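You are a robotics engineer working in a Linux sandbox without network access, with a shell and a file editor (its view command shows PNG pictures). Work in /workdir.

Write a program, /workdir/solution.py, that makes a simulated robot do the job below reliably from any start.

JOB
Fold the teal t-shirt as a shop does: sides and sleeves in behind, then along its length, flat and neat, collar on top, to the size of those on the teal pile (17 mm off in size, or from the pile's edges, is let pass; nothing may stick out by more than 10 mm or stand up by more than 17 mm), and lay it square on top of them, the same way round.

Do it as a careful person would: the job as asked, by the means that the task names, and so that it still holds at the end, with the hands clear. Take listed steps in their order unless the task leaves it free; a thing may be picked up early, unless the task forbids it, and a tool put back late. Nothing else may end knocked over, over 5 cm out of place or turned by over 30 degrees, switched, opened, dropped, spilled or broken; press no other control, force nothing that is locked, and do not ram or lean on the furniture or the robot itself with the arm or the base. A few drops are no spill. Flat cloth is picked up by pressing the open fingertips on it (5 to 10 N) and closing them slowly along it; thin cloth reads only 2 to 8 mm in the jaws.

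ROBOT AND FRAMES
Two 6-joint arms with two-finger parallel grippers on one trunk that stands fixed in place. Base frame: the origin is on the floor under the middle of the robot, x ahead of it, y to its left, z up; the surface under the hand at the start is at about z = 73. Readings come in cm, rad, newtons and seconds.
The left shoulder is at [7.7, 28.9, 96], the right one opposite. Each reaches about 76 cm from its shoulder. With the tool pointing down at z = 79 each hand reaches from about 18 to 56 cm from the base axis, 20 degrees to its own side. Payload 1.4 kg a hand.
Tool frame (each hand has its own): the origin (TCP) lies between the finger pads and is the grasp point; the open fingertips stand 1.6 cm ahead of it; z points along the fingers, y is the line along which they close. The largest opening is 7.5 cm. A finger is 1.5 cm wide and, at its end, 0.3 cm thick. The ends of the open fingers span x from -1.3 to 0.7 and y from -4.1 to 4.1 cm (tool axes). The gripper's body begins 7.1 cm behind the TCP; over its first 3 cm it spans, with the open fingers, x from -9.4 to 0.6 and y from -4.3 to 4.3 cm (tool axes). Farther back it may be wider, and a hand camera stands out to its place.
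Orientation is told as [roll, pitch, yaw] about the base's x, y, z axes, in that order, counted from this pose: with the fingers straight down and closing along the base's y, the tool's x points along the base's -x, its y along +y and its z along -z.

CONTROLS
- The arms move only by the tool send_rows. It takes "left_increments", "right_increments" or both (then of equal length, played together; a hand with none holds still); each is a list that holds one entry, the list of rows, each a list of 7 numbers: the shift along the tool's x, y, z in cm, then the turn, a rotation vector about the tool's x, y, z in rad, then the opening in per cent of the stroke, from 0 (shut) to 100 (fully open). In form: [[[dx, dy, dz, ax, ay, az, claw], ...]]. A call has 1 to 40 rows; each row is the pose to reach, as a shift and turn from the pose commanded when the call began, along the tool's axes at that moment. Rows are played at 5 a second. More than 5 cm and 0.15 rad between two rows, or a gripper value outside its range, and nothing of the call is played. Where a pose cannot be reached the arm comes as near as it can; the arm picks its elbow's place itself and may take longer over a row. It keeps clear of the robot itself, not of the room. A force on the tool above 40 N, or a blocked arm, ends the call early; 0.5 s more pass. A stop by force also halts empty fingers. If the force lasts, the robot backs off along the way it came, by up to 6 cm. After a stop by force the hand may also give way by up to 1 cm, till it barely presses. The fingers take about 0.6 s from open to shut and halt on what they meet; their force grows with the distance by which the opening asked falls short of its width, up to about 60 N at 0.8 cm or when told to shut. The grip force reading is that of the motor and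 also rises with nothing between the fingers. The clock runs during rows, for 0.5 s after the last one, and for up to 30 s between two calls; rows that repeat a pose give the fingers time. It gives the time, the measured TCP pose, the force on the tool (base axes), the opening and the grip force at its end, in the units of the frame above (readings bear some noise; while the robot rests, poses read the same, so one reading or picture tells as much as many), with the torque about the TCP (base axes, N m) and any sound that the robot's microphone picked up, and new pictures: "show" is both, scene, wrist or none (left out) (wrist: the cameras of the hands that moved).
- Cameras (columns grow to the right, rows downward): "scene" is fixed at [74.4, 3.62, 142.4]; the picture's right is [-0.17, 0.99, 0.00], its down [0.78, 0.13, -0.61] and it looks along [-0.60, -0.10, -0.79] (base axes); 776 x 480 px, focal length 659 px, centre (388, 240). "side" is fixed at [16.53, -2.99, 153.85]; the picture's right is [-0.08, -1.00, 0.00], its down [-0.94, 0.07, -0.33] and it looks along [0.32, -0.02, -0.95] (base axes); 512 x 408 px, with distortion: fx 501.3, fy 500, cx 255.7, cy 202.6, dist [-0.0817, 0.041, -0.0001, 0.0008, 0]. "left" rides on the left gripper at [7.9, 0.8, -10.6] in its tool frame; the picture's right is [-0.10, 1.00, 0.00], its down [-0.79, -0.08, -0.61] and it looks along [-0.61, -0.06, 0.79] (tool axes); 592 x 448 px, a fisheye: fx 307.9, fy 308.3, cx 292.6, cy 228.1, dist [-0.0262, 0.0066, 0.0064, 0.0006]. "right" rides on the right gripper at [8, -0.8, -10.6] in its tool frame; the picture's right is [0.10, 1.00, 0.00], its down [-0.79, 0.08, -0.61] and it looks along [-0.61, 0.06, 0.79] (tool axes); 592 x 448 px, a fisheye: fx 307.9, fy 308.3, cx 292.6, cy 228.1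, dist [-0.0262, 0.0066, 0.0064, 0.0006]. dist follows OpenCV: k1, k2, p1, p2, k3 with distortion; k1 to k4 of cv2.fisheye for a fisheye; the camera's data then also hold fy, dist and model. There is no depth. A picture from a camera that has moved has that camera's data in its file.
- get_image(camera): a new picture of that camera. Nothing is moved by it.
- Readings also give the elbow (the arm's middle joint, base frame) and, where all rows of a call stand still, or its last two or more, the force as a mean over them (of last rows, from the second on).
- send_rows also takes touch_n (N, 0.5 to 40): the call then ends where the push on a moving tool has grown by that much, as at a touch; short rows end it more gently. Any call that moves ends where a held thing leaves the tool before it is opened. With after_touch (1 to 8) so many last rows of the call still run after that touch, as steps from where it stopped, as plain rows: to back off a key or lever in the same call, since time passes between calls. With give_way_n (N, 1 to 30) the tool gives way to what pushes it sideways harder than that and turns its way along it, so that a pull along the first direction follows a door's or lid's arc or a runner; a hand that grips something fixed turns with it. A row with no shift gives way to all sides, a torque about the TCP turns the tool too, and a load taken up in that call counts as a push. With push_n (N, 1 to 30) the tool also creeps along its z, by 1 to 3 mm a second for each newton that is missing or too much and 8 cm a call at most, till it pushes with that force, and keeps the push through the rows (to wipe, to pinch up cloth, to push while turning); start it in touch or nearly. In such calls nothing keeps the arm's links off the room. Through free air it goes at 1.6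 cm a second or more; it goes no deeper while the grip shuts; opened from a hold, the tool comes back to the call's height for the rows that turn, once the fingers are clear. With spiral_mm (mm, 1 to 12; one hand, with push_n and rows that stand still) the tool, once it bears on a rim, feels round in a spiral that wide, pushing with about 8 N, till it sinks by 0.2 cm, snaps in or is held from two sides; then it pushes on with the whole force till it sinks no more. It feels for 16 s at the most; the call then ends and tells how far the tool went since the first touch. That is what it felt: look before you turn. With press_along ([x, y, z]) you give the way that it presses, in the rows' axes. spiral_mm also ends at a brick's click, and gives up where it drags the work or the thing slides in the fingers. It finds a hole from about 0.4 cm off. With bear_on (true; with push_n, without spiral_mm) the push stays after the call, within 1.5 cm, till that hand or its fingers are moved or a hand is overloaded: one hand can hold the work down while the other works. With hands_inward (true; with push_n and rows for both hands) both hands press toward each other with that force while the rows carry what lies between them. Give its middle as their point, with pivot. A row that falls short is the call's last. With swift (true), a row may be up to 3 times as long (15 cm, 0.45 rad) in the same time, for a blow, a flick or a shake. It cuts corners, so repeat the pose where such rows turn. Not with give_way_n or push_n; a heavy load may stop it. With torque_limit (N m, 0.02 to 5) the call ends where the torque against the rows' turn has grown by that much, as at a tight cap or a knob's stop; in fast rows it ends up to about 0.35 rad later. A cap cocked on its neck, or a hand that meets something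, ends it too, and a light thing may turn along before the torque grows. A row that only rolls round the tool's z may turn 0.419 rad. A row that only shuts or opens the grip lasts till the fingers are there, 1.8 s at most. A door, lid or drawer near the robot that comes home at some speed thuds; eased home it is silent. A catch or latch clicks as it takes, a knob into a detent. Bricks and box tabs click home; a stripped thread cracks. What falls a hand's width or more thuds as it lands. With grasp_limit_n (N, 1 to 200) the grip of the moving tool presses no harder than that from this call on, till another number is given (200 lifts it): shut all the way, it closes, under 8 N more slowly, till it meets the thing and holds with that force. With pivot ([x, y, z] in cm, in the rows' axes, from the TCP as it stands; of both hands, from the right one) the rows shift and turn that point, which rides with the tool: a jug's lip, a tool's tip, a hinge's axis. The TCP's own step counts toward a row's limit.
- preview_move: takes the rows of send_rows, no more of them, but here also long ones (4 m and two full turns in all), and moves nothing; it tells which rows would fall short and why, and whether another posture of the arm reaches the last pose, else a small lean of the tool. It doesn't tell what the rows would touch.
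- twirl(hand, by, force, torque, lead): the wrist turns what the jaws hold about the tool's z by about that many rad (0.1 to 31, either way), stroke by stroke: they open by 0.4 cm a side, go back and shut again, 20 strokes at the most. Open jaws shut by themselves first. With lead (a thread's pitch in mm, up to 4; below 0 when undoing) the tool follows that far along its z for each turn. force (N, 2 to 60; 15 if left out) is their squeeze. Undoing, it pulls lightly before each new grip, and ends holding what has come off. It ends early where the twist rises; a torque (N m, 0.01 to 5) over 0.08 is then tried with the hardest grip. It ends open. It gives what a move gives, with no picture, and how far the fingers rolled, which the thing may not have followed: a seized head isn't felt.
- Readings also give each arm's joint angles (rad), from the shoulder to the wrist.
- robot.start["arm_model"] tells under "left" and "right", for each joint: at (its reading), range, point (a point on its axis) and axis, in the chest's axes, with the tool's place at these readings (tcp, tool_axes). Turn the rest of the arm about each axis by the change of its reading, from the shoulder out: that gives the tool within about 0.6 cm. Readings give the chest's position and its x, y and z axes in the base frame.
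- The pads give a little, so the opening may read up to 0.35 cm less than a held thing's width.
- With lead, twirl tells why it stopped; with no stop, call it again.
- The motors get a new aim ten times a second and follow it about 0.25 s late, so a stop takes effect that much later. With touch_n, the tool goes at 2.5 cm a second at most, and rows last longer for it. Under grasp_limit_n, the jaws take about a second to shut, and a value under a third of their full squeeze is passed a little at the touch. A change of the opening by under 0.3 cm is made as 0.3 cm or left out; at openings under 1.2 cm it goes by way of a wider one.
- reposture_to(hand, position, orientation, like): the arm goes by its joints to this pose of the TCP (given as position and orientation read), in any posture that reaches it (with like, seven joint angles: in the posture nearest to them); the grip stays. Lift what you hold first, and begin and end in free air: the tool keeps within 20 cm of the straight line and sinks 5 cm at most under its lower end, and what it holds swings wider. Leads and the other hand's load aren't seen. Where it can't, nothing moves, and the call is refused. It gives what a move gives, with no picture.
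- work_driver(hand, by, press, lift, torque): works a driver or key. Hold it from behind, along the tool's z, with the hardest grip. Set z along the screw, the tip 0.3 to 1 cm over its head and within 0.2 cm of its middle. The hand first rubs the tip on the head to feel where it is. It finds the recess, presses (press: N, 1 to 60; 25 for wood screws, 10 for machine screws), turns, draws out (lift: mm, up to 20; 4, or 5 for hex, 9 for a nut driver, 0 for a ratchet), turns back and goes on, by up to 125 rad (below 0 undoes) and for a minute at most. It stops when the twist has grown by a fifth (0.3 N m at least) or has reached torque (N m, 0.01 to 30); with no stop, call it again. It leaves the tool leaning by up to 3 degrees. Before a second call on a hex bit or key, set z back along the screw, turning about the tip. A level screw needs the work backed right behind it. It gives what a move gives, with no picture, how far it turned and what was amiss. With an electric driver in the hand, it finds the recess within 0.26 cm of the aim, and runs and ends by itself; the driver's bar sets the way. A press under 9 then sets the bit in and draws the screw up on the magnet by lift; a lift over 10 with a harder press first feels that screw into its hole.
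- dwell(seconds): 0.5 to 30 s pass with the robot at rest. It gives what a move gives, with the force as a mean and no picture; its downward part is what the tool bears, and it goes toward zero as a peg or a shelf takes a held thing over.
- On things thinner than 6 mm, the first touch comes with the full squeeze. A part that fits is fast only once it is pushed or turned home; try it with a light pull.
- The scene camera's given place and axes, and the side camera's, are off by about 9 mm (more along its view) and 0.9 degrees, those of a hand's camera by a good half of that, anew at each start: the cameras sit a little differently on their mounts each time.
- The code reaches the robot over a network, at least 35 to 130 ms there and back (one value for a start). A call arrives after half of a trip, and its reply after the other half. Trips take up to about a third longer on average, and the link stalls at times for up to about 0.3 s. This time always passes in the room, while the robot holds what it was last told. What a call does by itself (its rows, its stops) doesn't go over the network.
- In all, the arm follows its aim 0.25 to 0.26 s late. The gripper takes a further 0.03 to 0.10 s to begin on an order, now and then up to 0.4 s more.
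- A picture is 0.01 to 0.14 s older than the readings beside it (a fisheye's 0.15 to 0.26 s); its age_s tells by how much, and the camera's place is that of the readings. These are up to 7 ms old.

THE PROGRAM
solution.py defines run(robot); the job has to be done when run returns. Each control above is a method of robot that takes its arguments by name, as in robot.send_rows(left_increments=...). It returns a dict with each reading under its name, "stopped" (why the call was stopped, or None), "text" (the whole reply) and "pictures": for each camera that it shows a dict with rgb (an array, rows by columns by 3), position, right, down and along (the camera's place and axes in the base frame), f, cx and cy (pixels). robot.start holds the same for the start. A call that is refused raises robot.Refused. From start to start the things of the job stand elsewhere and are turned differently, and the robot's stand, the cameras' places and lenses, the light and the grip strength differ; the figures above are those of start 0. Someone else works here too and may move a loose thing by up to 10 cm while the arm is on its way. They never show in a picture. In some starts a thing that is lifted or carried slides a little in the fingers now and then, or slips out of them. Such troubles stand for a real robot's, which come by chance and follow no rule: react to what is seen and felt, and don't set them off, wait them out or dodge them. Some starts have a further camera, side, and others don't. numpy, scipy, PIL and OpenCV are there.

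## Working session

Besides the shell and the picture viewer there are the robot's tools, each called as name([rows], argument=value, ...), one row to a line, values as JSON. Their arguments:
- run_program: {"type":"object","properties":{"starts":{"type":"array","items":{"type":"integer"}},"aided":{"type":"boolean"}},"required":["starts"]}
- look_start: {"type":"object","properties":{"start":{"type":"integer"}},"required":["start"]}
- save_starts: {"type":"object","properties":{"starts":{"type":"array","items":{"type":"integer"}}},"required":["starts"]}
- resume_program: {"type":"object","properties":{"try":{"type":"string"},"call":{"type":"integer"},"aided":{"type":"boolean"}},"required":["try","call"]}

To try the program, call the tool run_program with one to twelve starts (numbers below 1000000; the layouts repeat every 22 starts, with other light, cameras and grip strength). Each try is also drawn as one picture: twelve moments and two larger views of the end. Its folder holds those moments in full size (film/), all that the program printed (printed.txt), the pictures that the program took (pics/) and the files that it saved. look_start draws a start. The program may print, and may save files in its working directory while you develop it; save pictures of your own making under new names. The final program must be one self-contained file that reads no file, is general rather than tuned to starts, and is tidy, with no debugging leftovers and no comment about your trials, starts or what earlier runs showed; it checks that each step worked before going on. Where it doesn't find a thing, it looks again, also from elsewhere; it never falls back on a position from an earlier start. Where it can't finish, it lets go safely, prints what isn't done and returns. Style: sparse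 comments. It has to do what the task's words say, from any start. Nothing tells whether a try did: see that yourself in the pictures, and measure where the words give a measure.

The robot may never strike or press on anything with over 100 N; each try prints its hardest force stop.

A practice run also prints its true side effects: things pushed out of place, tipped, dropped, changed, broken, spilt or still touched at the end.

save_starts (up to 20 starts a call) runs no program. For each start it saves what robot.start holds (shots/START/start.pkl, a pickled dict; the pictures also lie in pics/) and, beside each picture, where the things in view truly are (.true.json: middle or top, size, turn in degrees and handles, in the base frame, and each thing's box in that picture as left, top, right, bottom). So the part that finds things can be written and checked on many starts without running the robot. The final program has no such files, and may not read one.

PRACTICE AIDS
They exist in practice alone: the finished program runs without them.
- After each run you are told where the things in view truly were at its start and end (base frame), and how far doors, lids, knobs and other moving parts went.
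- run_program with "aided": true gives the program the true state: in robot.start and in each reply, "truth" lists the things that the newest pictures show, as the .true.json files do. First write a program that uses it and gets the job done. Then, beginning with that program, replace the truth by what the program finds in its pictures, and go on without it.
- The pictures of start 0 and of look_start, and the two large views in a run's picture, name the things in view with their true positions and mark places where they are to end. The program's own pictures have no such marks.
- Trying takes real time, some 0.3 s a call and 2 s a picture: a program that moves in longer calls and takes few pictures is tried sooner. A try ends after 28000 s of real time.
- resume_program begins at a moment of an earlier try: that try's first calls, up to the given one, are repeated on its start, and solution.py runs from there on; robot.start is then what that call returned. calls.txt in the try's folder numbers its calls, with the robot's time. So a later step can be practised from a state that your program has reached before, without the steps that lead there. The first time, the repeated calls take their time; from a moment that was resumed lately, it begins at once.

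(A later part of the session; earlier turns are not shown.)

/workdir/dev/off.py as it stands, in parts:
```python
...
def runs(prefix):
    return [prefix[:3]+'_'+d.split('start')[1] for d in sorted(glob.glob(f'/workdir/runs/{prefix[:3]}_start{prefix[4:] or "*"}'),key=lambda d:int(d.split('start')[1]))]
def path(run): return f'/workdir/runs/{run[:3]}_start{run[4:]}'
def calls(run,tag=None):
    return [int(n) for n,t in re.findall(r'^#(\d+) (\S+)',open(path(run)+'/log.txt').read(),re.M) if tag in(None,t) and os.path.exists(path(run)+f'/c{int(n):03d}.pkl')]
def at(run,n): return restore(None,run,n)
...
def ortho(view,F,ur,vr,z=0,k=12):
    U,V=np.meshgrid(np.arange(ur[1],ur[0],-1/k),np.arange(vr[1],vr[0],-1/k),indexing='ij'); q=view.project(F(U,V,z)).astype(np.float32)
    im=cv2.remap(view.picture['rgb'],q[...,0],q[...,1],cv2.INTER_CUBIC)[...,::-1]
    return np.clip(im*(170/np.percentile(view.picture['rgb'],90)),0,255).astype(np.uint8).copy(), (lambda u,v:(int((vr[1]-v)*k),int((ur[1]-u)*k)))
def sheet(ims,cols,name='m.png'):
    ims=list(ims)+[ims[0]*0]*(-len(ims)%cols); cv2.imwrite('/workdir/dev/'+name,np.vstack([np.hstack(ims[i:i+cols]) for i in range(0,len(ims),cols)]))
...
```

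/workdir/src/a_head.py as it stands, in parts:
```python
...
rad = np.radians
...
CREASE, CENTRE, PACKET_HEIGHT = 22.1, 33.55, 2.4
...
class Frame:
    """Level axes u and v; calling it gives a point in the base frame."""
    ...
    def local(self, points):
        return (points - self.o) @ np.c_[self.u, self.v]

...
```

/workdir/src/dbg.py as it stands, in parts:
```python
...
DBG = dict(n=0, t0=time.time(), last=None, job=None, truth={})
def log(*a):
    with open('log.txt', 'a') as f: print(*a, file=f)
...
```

```bash
cd /workdir; for r in 011 012; do d=$(ls -d runs/${r}_*); echo $d; cat $d/log.txt | cut -c1-200 | head -70; tail -32 $d/solution.py | cut -c1-220; done
```

```text
runs/011_start43
frame strip [25.7 -0.5] -0.3 corners [[1.0, -4.4, 2.4], [0.8, 4.4, 1.8], [33.9, -2.8, 1.8], [34.7, 3.2, 2.8]] top 76.0
#18 obs t=67.4 real=7 
    r [ 40.09 -22.6   76.  ] err [-0.51 -0.04 -0.5 ] [ 0.2  0.8 -0.4] F [0.6, -0.8, 2.7] w 0.0 g 42.7
    l [37.72 -0.59 86.84] err [ 0.02 -0.04 -0.16] [ 0.3 -0.2 -0. ] F [-8.3, 8.6, -1.9] w 3.09 g 0.1
    T [[26.7, -4.9, 75.4], [26.5, 3.9, 74.8], [59.6, -3.5, 74.8], [60.4, 2.5, 75.8]] [69.1, -0.7, 73.2] top 76.0
#19 pat t=70.2 real=11 left hand n: row 11 (row 11: the arm would meet the other arm; short by 1.2 cm and 0.0 rad)
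    l [33.53 -7.92 76.28] err [0. 0. 0.] [0. 0. 0.] F [-1.5, 3.2, 3.4] w 3.09 g 0.0
    r [ 40.19 -22.5   76.15] err [0. 0. 0.] [0. 0. 0.] F [-1.1, -0.2, -4.1] w 0.0 g 42.7
    T [[26.7, -4.9, 75.4], [26.5, 3.9, 74.8], [59.6, -3.5, 74.8], [60.4, 2.5, 75.8]] [69.1, -0.7, 73.2] top 76.0
#20 up t=71.1 real=13 left hand n: row 1 (row 1: the arm would meet the other arm; short by 0.9 cm and 0.0 rad)
    l [33.51 -7.89 76.19] err [0. 0. 0.] [0. 0. 0.] F [-1.6, 3.5, 3.4] w 3.09 g 0.1
    r [ 40.27 -22.5   76.19] err [0. 0. 0.] [0. 0. 0.] F [-2.3, -0.8, -4.5] w 0.0 g 43.2
    T [[26.7, -4.9, 75.4], [26.5, 3.9, 74.8], [59.6, -3.5, 74.8], [60.4, 2.5, 75.8]] [69.1, -0.7, 73.2] top 76.0
#21 pat t=71.9 real=16 left hand n: row 1 (row 1: the arm would meet the other arm; short by 1.4 cm and 0.017 rad)
    l [33.5  -7.87 76.15] err [0. 0. 0.] [0. 0. 0.] F [-1.7, 4.7, 2.8] w 3.09 g 0.1
    r [ 40.27 -22.5   76.19] err [0. 0. 0.] [0. 0. 0.] F [-1.3, -1.1, -4.0] w 0.0 g 43.2
    T [[26.7, -4.9, 75.4], [26.5, 3.9, 74.8], [59.6, -3.5, 74.8], [60.4, 2.5, 75.8]] [69.1, -0.7, 73.2] top 76.0
#22 up t=72.8 real=19 left hand n: row 1 (row 1: the arm would meet the other arm; short by 1.8 cm and 0.017 rad)
    l [33.5  -7.87 76.15] err [0. 0. 0.] [0. 0. 0.] F [-2.3, 3.8, 2.4] w 3.09 g 0.1
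    r [ 40.27 -22.5   76.19] err [0. 0. 0.] [0. 0. 0.] F [-1.6, -1.0, -4.8] w 0.0 g 42.5
    T [[26.7, -4.9, 75.4], [26.5, 3.9, 74.8], [59.6, -3.5, 74.8], [60.4, 2.5, 75.8]] [69.1, -0.7, 73.2] top 76.0
#23 pat t=73.6 real=22 left hand n: row 1 (row 1: the arm would meet the other arm; short by 1.5 cm and 0.017 rad)
    l [33.53 -7.85 76.15] err [0. 0. 0.] [0. 0. 0.] F [-1.7, 4.2, 2.2] w 3.09 g 0.1
    r [ 40.3  -22.43  76.25] err [0. 0. 0.] [0. 0. 0.] F [-1.1, -1.0, -4.6] w 0.0 g 43.5
    T [[26.7, -4.9, 75.4], [26.5, 3.9, 74.8], [59.6, -3.5, 74.8], [60.4, 2.5, 75.8]] [69.1, -0.7, 73.2] top 76.0
#24 up t=74.5 real=25 left hand n: row 1 (row 1: the arm would meet the other arm; short by 2.0 cm and 0.017 rad)
    l [33.53 -7.85 76.15] err [0. 0. 0.] [0. 0. 0.] F [-2.0, 4.6, 2.4] w 3.09 g 0.0
    r [ 40.3  -22.43  76.25] err [0. 0. 0.] [0. 0. 0.] F [-0.5, -0.7, -3.7] w 0.0 g 43.0
    T [[26.7, -4.9, 75.4], [26.5, 3.9, 74.8], [59.6, -3.5, 74.8], [60.4, 2.5, 75.8]] [69.1, -0.7, 73.2] top 76.0
    b.play({h:p[:14] for h,p in P.items()},'half',show='both'); b.play({h:p[14:] for h,p in P.items()},'over',show='both')
    b.go({h:[(None,None,pct(1.6)),(None,None,None),(S(end+1,SG[h]*(v+1),4.5),None,None),(S(end+1,SG[h]*(v+3),7),None,None)] for h in HANDS},step=1.5,tag='off')
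    home(b)
def transfer(b,S,V):
    h='left'; A=b.arm[h]; pile=max([t for t in b.r.start['truth'] if 'folded' in t['name']],key=lambda t:t['centre'][2]); Q=Frame(*pile['centre'][:2],rad(pile['yaw']+90),77.2)
    w=5; mid=22-0.8+w/2; R=reach(b,h,S(mid,0),lambda t:S.tool(0,t,-90))
    b.go({h:[(S(mid,0,10),R,pct(w)),(S(mid,0,5.5),None,None)],'right':[((30,-36,95),None,None)]},step=4,tag='above',hold=2,show='both')
    close(b,{h:(S(mid,0),S.u,R)},w,V,0.3)
    b.go({h:[(S(mid+3,0,12),S.tool(-15,15,-90),None),(S(mid-3,4,24),S.tool(-20,10,-90),None),((37,20,101),tool(rad(-70)),None)]},step=2,tag='up',show='both')
    b.go({h:[((36,25,101),tool(rad(20)),None),((38,30,101),tool(Q.yaw+rad(90)),None)]},step=2,tag='turn',show='both')
    Lh=45-mid-w/2+1.5; R1=reach(b,h,Q(13,0,Lh+2),lambda t:Q.tool(-t,0,90),lo=30,hi=66); e=-11.45+2.0
    R2=Q.tool(-np.clip((Q(e,0)[0]-25)*4,-12,40),0,90)
    b.go({h:[(Q(13,0,Lh+3),R1,None)]},step=2,tag='hang',hold=3,show='both')
    b.go({h:[(Q(12.5,0,Lh-2),R1,None),(Q(e+3,0,4.5),R2,None),(Q(e,0,2.2),R2,None)]},step=1.5,tag='lay',show='both')
    b.go({h:[(None,None,pct(2.5)),(None,None,None),(Q(e,0,3.2)-4*R2[:,2],None,None)]},step=1.5,tag='off',show='both')
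    b.go({h:[(A.goal[0]+8*UP+3*Q.u,None,None),(Q(-8,0,20),Q.tool(),100)]},step=4,tag='look',show='both')
def run(robot):
    try: job(robot)
    except Exception:
        import traceback; log(traceback.format_exc()); print('error')

def restore(robot,run,n):
    d=pickle.load(open(f'/workdir/runs/{run[:3]}_start{run[4:]}/c{int(n):03d}.pkl','rb')); b=Bot.__new__(Bot); b.arm={}
    for h in HANDS: b.arm[h]=Arm.__new__(Arm); b.arm[h].__dict__.update(d['arms'][h])
    b.r=robot; b.n=n; b.t0=time.time(); b.last=d['r']; return b

def job(robot):
    b=restore(robot,'010_43',17); S=frame(b,'strip',None)
    b.go({'right':[(S(15,-26,12),S.tool(0,-35,90),0),(S(15,-22,3.5),None,None)],'left':[(S(12,0,14),S.tool(0,10,-90),pct(3))]},step=4,tag='obs',hold=2,show='wrist')
    for u,F in((8,10),(14,10),(20,20)):
        b.go({'left':[(S(u,-7.5,5),S.tool(0,5,-90),pct(3)),(S(u,-7.5,0.8),None,None),(None,None,None,F)],'right':[(None,None,None)]},step=1.5,tag='pat',hold=2,show='wrist')
        b.go({'left':[(S(u,-7.5,3),None,None),(S(u,-5.5,9),None,None)],'right':[(None,None,None)]},step=2,tag='up',hold=1,show='wrist')
runs/012_start43
frame strip [25.7 -0.5] -0.3 corners [[1.0, -4.4, 2.4], [0.8, 4.4, 1.8], [33.9, -2.8, 1.8], [34.7, 3.2, 2.8]] top 76.0
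#18 obs t=67.2 real=5 
    r [ 33.26 -14.74  75.92] err [-0.37 -0.21 -0.58] [-0.4  0.5 -0. ] F [0.8, -1.0, 3.4] w 7.49 g 0.1
    T [[26.7, -4.9, 75.4], [26.5, 3.9, 74.8], [59.6, -3.5, 74.8], [60.4, 2.5, 75.8]] [69.1, -0.7, 73.2] top 76.0
#19 above t=68.6 real=7 
    r [28.86 -6.59 79.67] err [ 0.19  0.92 -0.33] [ 1.9 -0.6  1.1] F [-4.6, -5.6, 0.5] w 5.69 g 0.2
#20 pat t=70.8 real=16 
    r [28.   -7.81 73.34] err [-0.67 -0.3  -0.56] [-0.9  0.9 -0.7] F [-0.8, 1.9, 13.8] w 3.33 g 1.4
    T [[26.5, -5.0, 75.0], [26.5, 4.0, 74.8], [59.6, -3.5, 74.8], [60.4, 2.5, 75.8]] [69.1, -0.7, 73.2] top 76.0
#21 up t=72.4 real=25 
    r [28.8  -7.28 80.86] err [ 0.13  0.23 -0.14] [ 0.6 -0.8 -0.8] F [-0.9, 0.6, -3.6] w 3.61 g 0.1
    T [[26.6, -4.9, 75.3], [26.5, 4.0, 74.8], [59.6, -3.5, 74.8], [60.4, 2.5, 75.8]] [69.1, -0.7, 73.2] top 76.0
#22 above t=73.4 real=25 
    r [35.91 -7.55 79.86] err [ 0.24 -0.01 -0.14] [-0.  -0.7 -1. ] F [-6.8, -4.5, -0.6] w 3.61 g 0.1
#23 pat t=75.8 real=35 
    r [35.24 -7.84 73.26] err [-0.42 -0.3  -0.64] [-0.6  0.6  0.4] F [0.4, 1.2, 13.3] w 3.51 g 0.1
    T [[26.7, -5.0, 75.3], [26.5, 4.0, 74.8], [59.5, -3.5, 74.8], [60.3, 2.5, 75.8]] [69.0, -0.8, 73.2] top 76.0
#24 up t=77.4 real=44 
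    r [35.9  -7.39 80.65] err [ 0.23  0.15 -0.35] [ 0.4 -0.6  0.4] F [-0.8, -0.1, -4.6] w 3.56 g 0.0
    T [[26.7, -4.9, 75.3], [26.5, 4.0, 74.8], [59.5, -3.5, 74.8], [60.3, 2.5, 75.8]] [69.0, -0.8, 73.2] top 76.0
#25 obs t=79.6 real=47 
    r [ 32.95 -14.76  75.91] err [-0.69 -0.23 -0.59] [-0.4  0.8  0. ] F [-0.2, 1.4, 3.4] w 7.49 g 0.1
    T [[26.7, -4.9, 75.3], [26.5, 4.0, 74.8], [59.5, -3.5, 74.8], [60.3, 2.5, 75.8]] [69.0, -0.8, 73.2] top 76.0
#26 above t=81.1 real=48 
    r [28.43 -6.98 79.67] err [-0.23  0.53 -0.33] [ 1.  -0.3  0.6] F [-4.2, -6.2, 0.9] w 5.69 g 0.1
#27 pat t=83.3 real=58 
    r [27.73 -7.98 73.08] err [-0.94 -0.47 -0.82] [-1.1  1.3 -0.1] F [-1.4, 0.6, 26.9] w 3.35 g 2.8
    T [[26.5, -5.2, 74.8], [26.5, 4.0, 74.8], [59.5, -3.5, 74.8], [60.3, 2.5, 75.8]] [69.0, -0.8, 73.2] top 76.0
#28 up t=85.0 real=69 
    r [28.92 -7.15 80.85] err [ 0.25  0.36 -0.15] [ 0.7 -0.7 -0.3] F [-1.6, 0.3, -3.5] w 3.61 g 0.0
    T [[26.5, -5.0, 75.2], [26.5, 4.0, 74.8], [59.5, -3.5, 74.8], [60.3, 2.5, 75.8]] [69.0, -0.8, 73.2] top 76.0
#29 above t=86.0 real=70 
    r [35.88 -7.54 79.7 ] err [ 0.22  0.01 -0.3 ] [ 0.  -0.6 -0.8] F [-7.0, -5.3, 0.1] w 3.61 g 0.0
#30 pat t=88.7 real=84 
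    r [35.01 -8.01 73.  ] err [-0.66 -0.46 -0.9 ] [-0.8  1.   0.3] F [-2.2, -0.2, 26.1] w 3.51 g 0.1
    T [[26.7, -5.2, 75.2], [26.5, 4.0, 74.8], [59.5, -3.6, 74.8], [60.3, 2.5, 75.8]] [69.0, -0.8, 73.2] top 76.0
#31 up t=90.3 real=94 
    r [35.8  -7.5  80.65] err [ 0.13  0.04 -0.35] [ 0.5 -0.6  0.4] F [-0.9, -0.5, -3.6] w 3.56 g 0.1
    T [[26.6, -5.1, 75.2], [26.4, 4.0, 74.8], [59.5, -3.6, 74.8], [60.3, 2.5, 75.8]] [69.0, -0.8, 73.2] top 76.0
#32 obs t=92.5 real=97 
    r [ 33.04 -14.67  75.93] err [-0.6  -0.14 -0.57] [-0.5  0.6 -0.1] F [0.3, 1.6, 3.0] w 7.49 g 0.1
    T [[26.6, -5.1, 75.2], [26.4, 4.0, 74.8], [59.5, -3.6, 74.8], [60.3, 2.5, 75.8]] [69.0, -0.8, 73.2] top 76.0
#33 above t=96.7 real=100 
    r [58.25 -0.58 79.17] err [-0.45  0.07 -0.83] [ 0.4 -0.4 -0.1] F [-8.5, -6.7, -0.7] w 3.38 g 0.0
#34 pat t=98.9 real=109 
    r [58.11 -0.99 73.5 ] err [-0.59 -0.34 -0.4 ] [-0.9  1.3  0.3] F [-4.0, -1.2, 20.2] w 3.38 g 0.0
    T [[26.6, -5.1, 75.2], [26.5, 4.0, 74.8], [59.4, -3.4, 73.6], [60.0, 1.9, 76.0]] [69.0, -0.8, 73.2] top 76.0
#35 up t=100.5 real=117 
    r [58.74 -0.65 80.5 ] err [ 0.04  0.01 -0.5 ] [ 0.6 -1.4  0.3] F [10.7, 6.1, -2.1] w 3.38 g 0.1
    T [[26.6, -5.1, 75.2], [26.4, 4.0, 74.8], [59.5, -3.6, 74.7], [60.3, 2.4, 75.8]] [69.0, -0.8, 73.2] top 76.0
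#36 obs t=105.0 real=122 
    r [ 33.08 -14.64  75.95] err [-0.55 -0.1  -0.55] [-0.7  0.7  0.2] F [-0.3, 2.0, 4.0] w 7.49 g 0.1
    T [[26.6, -5.1, 75.2], [26.4, 4.0, 74.8], [59.5, -3.6, 74.7], [60.3, 2.4, 75.8]] [69.0, -0.8, 73.2] top 76.0
    w=5; mid=22-0.8+w/2; R=reach(b,h,S(mid,0),lambda t:S.tool(0,t,-90))
    b.go({h:[(S(mid,0,10),R,pct(w)),(S(mid,0,5.5),None,None)],'right':[((30,-36,95),None,None)]},step=4,tag='above',hold=2,show='both')
    close(b,{h:(S(mid,0),S.u,R)},w,V,0.3)
    b.go({h:[(S(mid+3,0,12),S.tool(-15,15,-90),None),(S(mid-3,4,24),S.tool(-20,10,-90),None),((37,20,101),tool(rad(-70)),None)]},step=2,tag='up',show='both')
    b.go({h:[((36,25,101),tool(rad(20)),None),((38,30,101),tool(Q.yaw+rad(90)),None)]},step=2,tag='turn',show='both')
    Lh=45-mid-w/2+1.5; R1=reach(b,h,Q(13,0,Lh+2),lambda t:Q.tool(-t,0,90),lo=30,hi=66); e=-11.45+2.0
    R2=Q.tool(-np.clip((Q(e,0)[0]-25)*4,-12,40),0,90)
    b.go({h:[(Q(13,0,Lh+3),R1,None)]},step=2,tag='hang',hold=3,show='both')
    b.go({h:[(Q(12.5,0,Lh-2),R1,None),(Q(e+3,0,4.5),R2,None),(Q(e,0,2.2),R2,None)]},step=1.5,tag='lay',show='both')
    b.go({h:[(None,None,pct(2.5)),(None,None,None),(Q(e,0,3.2)-4*R2[:,2],None,None)]},step=1.5,tag='off',show='both')
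    b.go({h:[(A.goal[0]+8*UP+3*Q.u,None,None),(Q(-8,0,20),Q.tool(),100)]},step=4,tag='look',show='both')
def run(robot):
    try: job(robot)
    except Exception:
        import traceback; log(traceback.format_exc()); print('error')

def restore(robot,run,n):
    d=pickle.load(open(f'/workdir/runs/{run[:3]}_start{run[4:]}/c{int(n):03d}.pkl','rb')); b=Bot.__new__(Bot); b.arm={}
    for h in HANDS: b.arm[h]=Arm.__new__(Arm); b.arm[h].__dict__.update(d['arms'][h])
    b.r=robot; b.n=n; b.t0=time.time(); b.last=d['r']; return b

def job(robot):
    b=restore(robot,'010_43',17); S=frame(b,'strip',None); h='right'
    obs=lambda: b.go({h:[(S(8,-14,10),S.tool(0,-25,90),100),(S(8,-14,3.5),None,None)]},step=4,tag='obs',hold=2,show='wrist')
    obs()
    for us,v,F in(((3,10),-7,10),((3,10),-7,25),((33,),0,15)):
        for u in us:
            R=S.tool(-25*(u>20),-5,90*(u<20))
            b.go({h:[(S(u,v,7),R,pct(3.5))]},step=4,tag='above')
            b.go({h:[(S(u,v,0.9),None,None),(None,None,None,F)]},step=1.5,tag='pat',hold=2,show='wrist')
            b.go({h:[(S(u,v,3),None,None),(S(u,v,8),None,None)]},step=2,tag='up',show='wrist')
        obs()
```

```bash
cd /workdir; cat dev/mock2.py; cat dev/mall.sh
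```

```text
import sys,os,pickle,importlib,numpy as np
sys.path[:0]=['/workdir','/workdir/dev']
from cam import load,truth
import solution as S
import col
from g1 import C,BOX
class Mock:
    class Refused(Exception): pass
    def __init__(s,n):
        s.start=load(n%22); t,p=truth(n%22); s.start['truth']=[t]+p; s.A={h:S.Arm(h,s.start) for h in S.HANDS}; s.r=dict(s.start); s.r.pop('truth'); s.r['text']=''
        oc=np.array(t['own_corners']); d=np.array(t['neck'])-oc[:2].mean(0); s.F=S.Frame((*oc[:2].mean(0)[:2],73),np.arctan2(d[1],d[0])); s.stage='flat'; s.P=S.Frame((*p[0]['centre'][:2],77.2),S.rad(p[0]['yaw']+90))
    def send_rows(s,swift=False,show=None,**k):
        L={h:[] for h in S.HANDS}; r=dict(s.r); r['stopped']=None; worst=0; el=9
        for h,A in s.A.items():
            if h+'_increments' not in k: continue
            rows=np.array(k[h+'_increments'][0]); assert len(rows)<=40 and rows[:,6].min()>=0 and rows[:,6].max()<=100
            full=np.vstack([np.zeros(7),rows]); m=3 if swift else 1
            assert np.linalg.norm(np.diff(full[:,:3],axis=0),axis=1).max()<=5*m
            assert max(np.linalg.norm(S.vec(S.mat(x[3:6]).T@S.mat(y[3:6]))) for x,y in zip(full,full[1:]))<=0.15*m
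            p0,R0=A.chain(A.aim)[:2]; p0=p0-R0@S.TIP
            for x in rows:
                R=R0@S.mat(x[3:6]); A.aim=A.solve(p0+R0@x[:3]+R@S.TIP,R,A.aim)[0]; L[h].append(col.links(h,A.aim)); el=min(el,A.aim[2])
                d=A.aim-S.SAG-A.q; A.q=A.q+np.sign(d)*np.maximum(abs(d)-S.FRICTION,0)
            p,R=A.chain(A.q)[:2]
            if p[2]<73.1: A.q=A.solve(np.r_[p[:2],73.1],R,A.q)[0]
            q=np.zeros(7); q[S.JOINTS]=A.q; r[h+'_joint angles']=list(q); r[h+'_width']=max(0.3,rows[-1,6]*0.075); n=len(rows)
        L={h:np.array(L[h] or [col.links(h,A.aim)]) for h,A in s.A.items()}; G=col.gap(L['left'],L['right'],C); S.log(f"gap {G.min():.1f} at {G.argmin()}/{len(G)} stand {min(col.stand(l,C,BOX).min() for l in L.values()):.1f}"+(' swift' if swift else '')+f' elbow {np.degrees(el):.0f}')
        r['t']=r['t']+n*0.2+0.6; s.r=r; return r
if __name__=='__main__':
  for n in map(int,sys.argv[2:]):
    d=f'/tmp/mock/x_start{n}'; os.makedirs(d,exist_ok=True); os.chdir(d); importlib.reload(S)
    if os.path.exists('log.txt'): os.remove('log.txt')
    M=Mock(n)
    class V:
        def __init__(s,p,arm): s.arm=arm; s.agreement=1; s.moved=np.zeros(6)
    S.View=V; S.Shape.fit=lambda s,*a:s; S.misfit=lambda *a:0; S.Arm.adopt=lambda *a:None; S.pickle=type('p',(),dict(dump=lambda *a:None))
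    S.find_shirt=lambda *a:S.Outline(M.stage,M.F); S.find_pile=lambda *a:M.P; S.chest=lambda *a:0; S.find_again=lambda *a:(1,M.P.at(0,0))
    slid=S.Frame.slid
    def wrap(name,after):
        f=getattr(S.Job,name)
        def g(s,*a,**k): r=f(s,*a,**k); after(); return r
        g.__code__=g.__code__.replace(co_name='go'); setattr(S.Job,name,g)
    def sl(s,t): M.T=slid(s,t); return M.T
    S.Frame.slid=sl
    wrap('drag',lambda:setattr(M,'F',M.T)); wrap('fold_side',lambda:setattr(M,'stage',{'flat':'half','half':'strip'}[M.stage]))
    wrap('fold_length',lambda:(setattr(M,'stage','packet'),setattr(M,'F',S.Frame((73.6,M.F.o[1],73),M.F.yaw+np.pi))))
    wrap('draw_near',lambda:setattr(M,'F',S.Frame((19.3,M.F.o[1],73),M.F.yaw)))
    wrap('slide',lambda:M.stage=='packet' and setattr(M,'F',M.P.at(-S.CENTRE,-26.5,-4.2)))
    rows0=S.Arm.rows
    def rows(s,path):
        q=s.q; w=0
        for st in path: q,e=s.solve(st.tip,st.R,q); w=max(w,e)
        if w>0.3: S.log(f'lean {np.degrees(w/3):.0f}')
        return rows0(s,path)
    S.Arm.rows=rows
    if hasattr(S,'mock_patch'): S.mock_patch(M)
    S.run(M); T=open('log.txt').read().split('\n'); g=''; out=[]; le=''
    for l in T:
        if l.startswith('gap'): g=l
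        elif l.startswith('lean'): le+=' '+l
        elif l.startswith('#'):
            w=g.split()
            if sys.argv[1]=='v' or le or float(w[1])<1.5 or float(w[5])<1 or float(w[-1])<33: out.append(l.split(' real')[0]+' '+g+le)
            le=''; last=l
        elif l and not l.startswith('    ') and not l.startswith('{') and not l.startswith('REL'): out.append(l)
    print('==',n,last.split(' real')[0]); print('\n'.join(out))
for s in ${@:-$(seq 0 21)}; do echo -n "$s: "; python3 dev/mock.py $s | awk '/!!/{if($4>12)printf "lean%s ",$4} /gap/{if($5<2||$9<1)printf "%s-%s g%s s%s | ",$1,$2,$5,$9} /rror/{print}'; echo; done
```

```bash
cd /workdir; cat dev/t19.py; cat > dev/t22.py <<'E'
exec(open('/workdir/dev/off.py').read())
for run in runs(sys.argv[1]):
    T=open(path(run)+'/log.txt').read(); out=[]
    P=None
    for m in re.finditer(r'FIT (\S+) (\S+) \[(.*?)\] (\S+)',T):
        F=Frame([float(x) for x in m.group(3).split()],rad(float(m.group(4))))
        if m.group(1)=='survey': P=F
        if m.group(2)=='packet' and m.group(1)=='find_shirt': A=F
        if m.group(1)=='bring_beside': out.append(f"{(P.local(F(CENTRE,0))+[0,26.5]).round(1)} {np.degrees(F.yaw-P.yaw):.0f}")
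    print(run,'from',(P.local(A(CENTRE,0))+[0,26.5]).round(0),f'{(np.degrees(A.yaw-P.yaw)+270)%360-270:.0f}','->',' | '.join(out))
E
python3 dev/t22.py 026; python3 dev/t22.py 025; python3 dev/t19.py 026
```

```text
exec(open('/workdir/dev/off.py').read())
ims=[]
for run in sys.argv[1].split(','):
    k=calls(run,'fold_length')[-1]; n0=min(c for c in calls(run,'go_home') if c>k); hs=calls(run,'hover')
    for n in [n0,hs[3],hs[4]]+[c for c in calls(run,'go_home') if c>n0][:1]:
        J=at(run,n); t=DBG['truth']['teal t-shirt']; c=np.array(t['centre']); nk=np.array(t['neck']); F=Frame((c[0],c[1],73),np.arctan2(*(nk-c)[1::-1]))
        cc=np.array(t['corners'])[:,:2]; oc=np.array(t['own_corners']); B=true_pile().at(0,-26.5)
        print(run,n,'corners',F.local(np.array(t['corners'])).round(1).tolist(),'top',round(t['top_z']-73,1),'hem',F.local(oc[:2]).round(1).tolist(),'in B',B.local(c).round(1),np.degrees(F.yaw-B.yaw).round(0))
        im,f=ortho(J.views[0],F,(-15,16),(-14,14),2,14); cv2.putText(im,run+f" #{n} {t['top_z']-73:.1f}",(4,14),0,0.5,(0,255,255),1); ims.append(im)
sheet(ims,4)
026_0 from [  8. -12.] -164 -> [0.9 2. ] 4
026_25 from [  4. -11.] -193 -> [2.3 1. ] -36 | [0.1 0. ] -5
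026_48 from [-19. -32.] -199 -> [ 1.  -0.4] 8 | [ 0.6 -0.1] 1
026_77 from [-26. -20.] -205 -> [-2.5  0.4] 7 | [ 0.3 -0.1] -1
026_100 from [-27. -18.] -205 -> [0.3 0.9] 6
026_129 from [-22. -18.] -206 -> [-0.8  0.4] 8 | [0.1 0.8] 3
026_149 from [ 20. -29.] -161 -> [1.2 1.2] 1
026_175 from [ 12. -21.] -158 -> [0.5 1. ] -4
026_184 from [-3. -7.] -192 -> [-0.2  0.8] 2
026_207 from [  5. -17.] -177 -> [ 0.4 -0.2] 2
026_235 from [-16. -12.] -183 -> [ 0.4 -0.2] 2
026_247 from [ 15. -17.] -149 -> [0.2 0.5] -9 | [0.9 0.3] -0
025_0 from [0. 0.] 4 -> 
025_25 from [  4. -11.] -190 -> 
025_48 from [-19. -30.] -196 -> 
025_77 from [-25. -20.] -201 -> 
025_100 from [-26. -17.] -202 -> 
025_129 from [-19. -19.] -201 -> 
025_149 from [ 20. -28.] -160 -> 
025_175 from [ 11. -19.] -159 -> 
025_184 from [-3. -5.] -186 -> 
025_207 from [  5. -18.] -179 -> 
025_235 from [-15. -10.] -182 -> 
025_247 from [ 15. -18.] -155 -> Traceback (most recent call last):
  File "/workdir/dev/t19.py", line 4, in <module>
    k=calls(run,'fold_length')[-1]; n0=min(c for c in calls(run,'go_home') if c>k); hs=calls(run,'hover')
      ~~~~~^^^^^^^^^^^^^^^^^^^
  File "<string>", line 10, in calls
FileNotFoundError: [Errno 2] No such file or directory: '/workdir/runs/026_start/log.txt'
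```

View /workdir/dev/m.png

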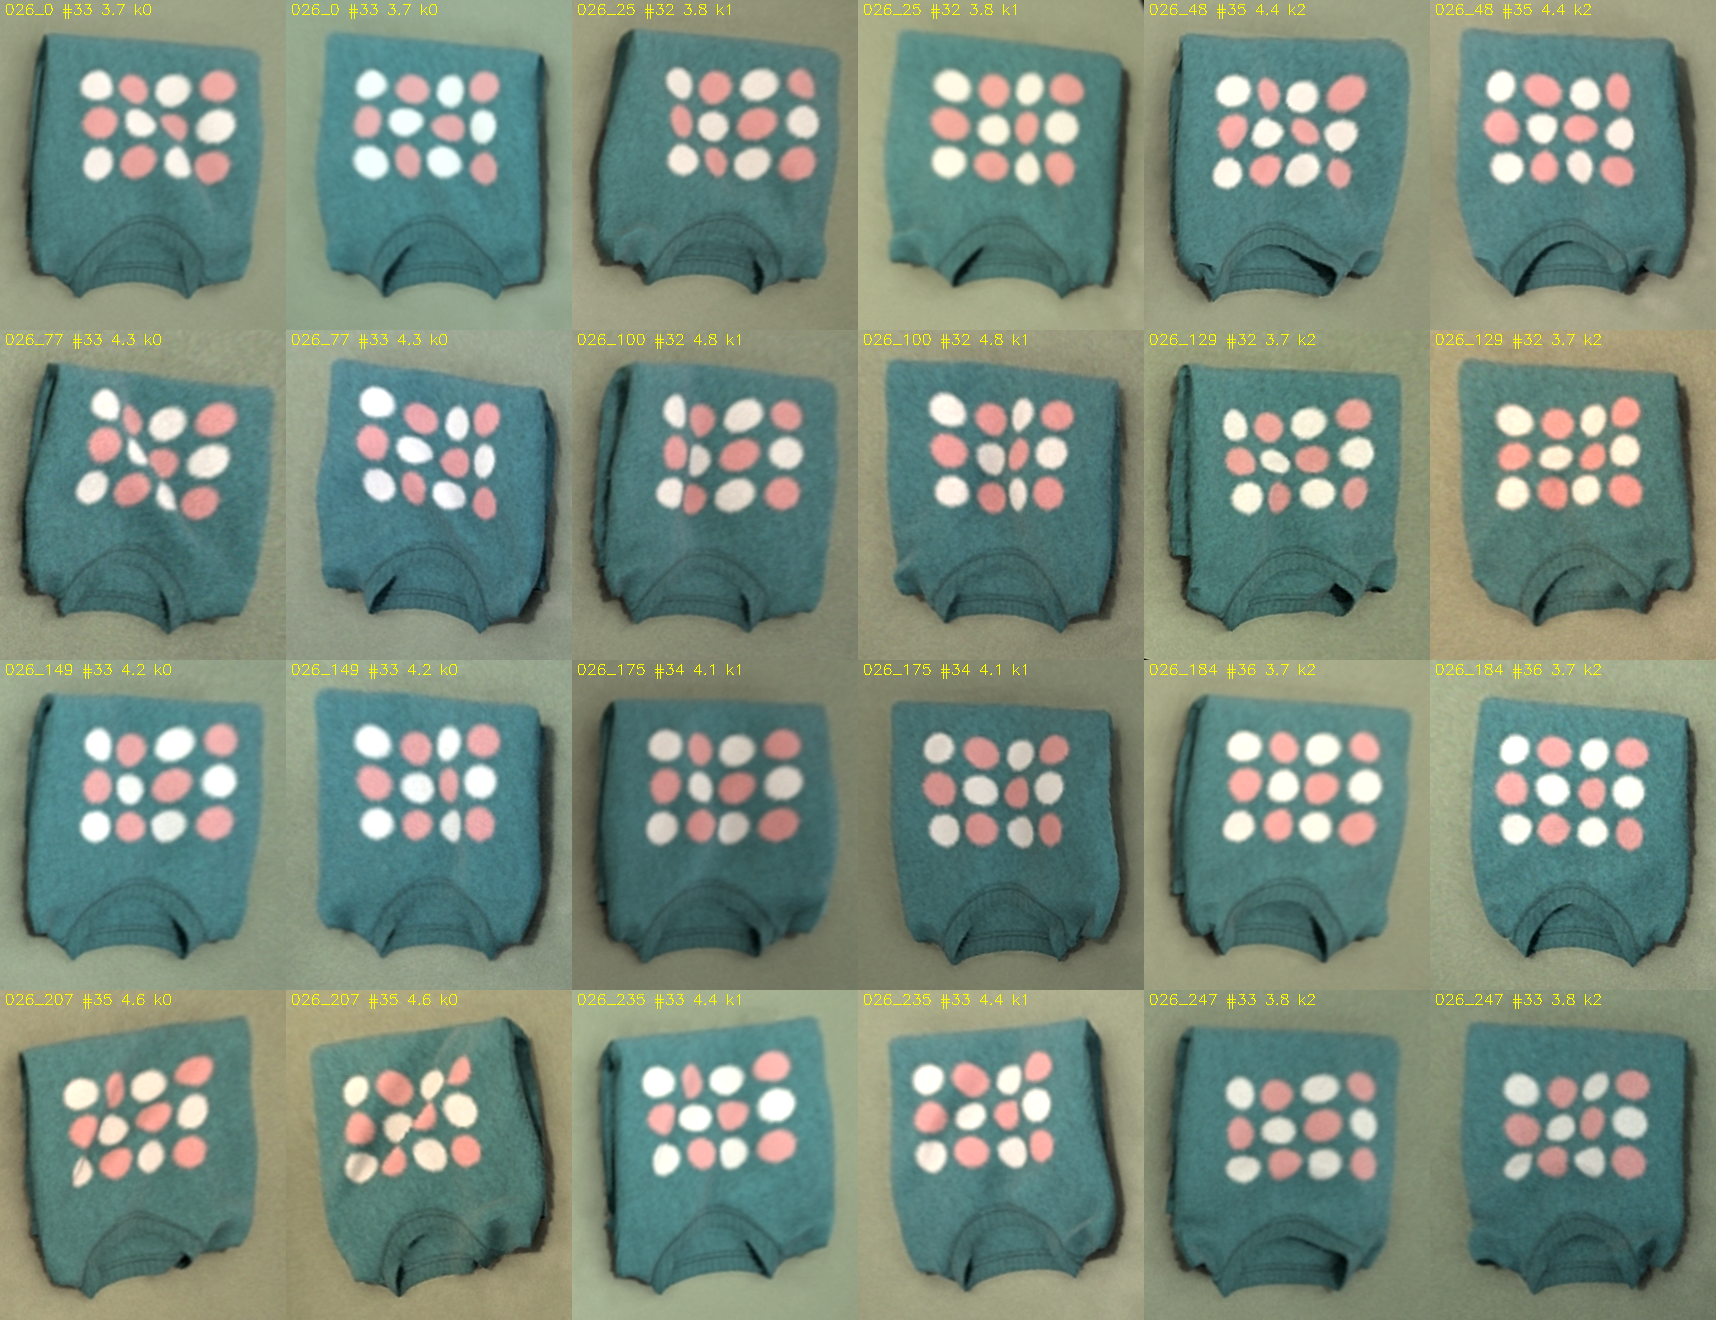

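```bash
cd /workdir; cat > dev/t23.py <<'E'
exec(open('/workdir/dev/off.py').read())
ims=[]
for run in runs(sys.argv[1]):
    k=calls(run,'fold_length')[-1]; n0=min(c for c in calls(run,'go_home') if c>k); T=open(path(run)+'/log.txt').read()
    tw=[int(n) for n in re.findall(r'^#(\d+) (?:tow|scoop)',T,re.M)]+[999]; hs=[n for n in calls(run,'hover') if n<tw[0]]; s=run
    for n in [n0,hs[-2]]:
        J=at(run,n); t=DBG['truth']['teal t-shirt']; c=np.array(t['centre']); nk=np.array(t['neck']); F=Frame((c[0],c[1],73),np.arctan2(*(nk-c)[1::-1]))
        cc=F.local(np.array(t['corners'])); cc=cc[np.argsort(np.arctan2(cc[:,1],cc[:,0]))]
        s+=f"  {cc.round(1).tolist()} top {t['top_z']-73:.1f}"
        im,f=ortho(J.views[0],F,(-14,16),(-13.5,13.5),2,11); cv2.putText(im,run+f" #{n} {t['top_z']-73:.1f}",(4,14),0,0.5,(0,255,255),1); ims.append(im)
    print(s)
sheet(ims,6)
E
python3 dev/t23.py 026
```

```text
026_0  [[-10.8, -8.9], [10.9, -9.3], [11.8, 9.3], [-9.1, 10.0]] top 3.7  [[-10.5, -8.9], [11.2, -8.7], [11.5, 8.4], [-9.2, 9.8]] top 3.7
026_25  [[-10.5, -8.6], [10.3, -9.7], [11.7, 9.1], [-8.6, 10.3]] top 3.8  [[-11.2, -7.4], [9.9, -8.9], [11.5, 6.5], [-7.6, 10.5]] top 4.0
026_48  [[-9.4, -10.0], [14.1, -5.2], [11.3, 9.0], [-9.5, 8.6]] top 4.4  [[-9.4, -9.8], [14.1, -5.3], [11.4, 8.5], [-9.3, 8.7]] top 4.3
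026_77  [[-9.4, -10.3], [11.3, -8.2], [11.1, 9.4], [-9.0, 8.5]] top 4.3  [[-9.8, -9.9], [11.3, -8.5], [10.9, 8.6], [-8.7, 8.8]] top 4.1
026_100  [[-9.1, -9.6], [11.1, -8.4], [11.7, 9.3], [-10.1, 9.4]] top 4.8  [[-9.4, -9.0], [11.3, -8.1], [11.7, 8.1], [-9.6, 9.7]] top 4.9
026_129  [[-11.2, -8.4], [10.0, -9.3], [11.0, 8.6], [-8.4, 10.4]] top 3.7  [[-11.3, -8.2], [10.4, -8.6], [11.0, 8.1], [-8.5, 10.3]] top 3.6
026_149  [[-9.9, -9.2], [11.3, -9.5], [11.9, 8.3], [-8.5, 9.4]] top 4.2  [[-9.7, -8.9], [11.4, -9.5], [11.6, 7.3], [-8.2, 9.6]] top 4.3
026_175  [[-9.4, -9.7], [11.7, -8.4], [10.9, 9.1], [-9.3, 9.3]] top 4.1  [[-9.5, -9.1], [11.9, -7.9], [10.7, 7.2], [-8.7, 9.5]] top 4.4
026_184  [[-9.9, -8.5], [11.7, -7.0], [11.3, 8.9], [-9.0, 9.5]] top 3.7  [[-9.8, -8.3], [12.2, -6.3], [11.0, 8.2], [-9.0, 9.3]] top 3.6
026_207  [[-9.7, -9.7], [12.3, -8.4], [10.8, 8.2], [-9.3, 9.1]] top 4.6  [[-10.3, -9.0], [12.4, -8.5], [11.0, 6.5], [-8.7, 9.6]] top 4.4
026_235  [[-9.7, -8.9], [11.7, -9.1], [10.5, 8.8], [-9.5, 8.7]] top 4.4  [[-9.9, -8.2], [12.1, -8.7], [10.4, 7.6], [-8.7, 9.4]] top 4.1
026_247  [[-10.8, -8.6], [11.1, -8.9], [11.8, 7.2], [-9.0, 10.3]] top 3.8  [[-9.2, -9.7], [12.9, -7.0], [10.3, 8.5], [-10.4, 8.8]] top 3.5
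```

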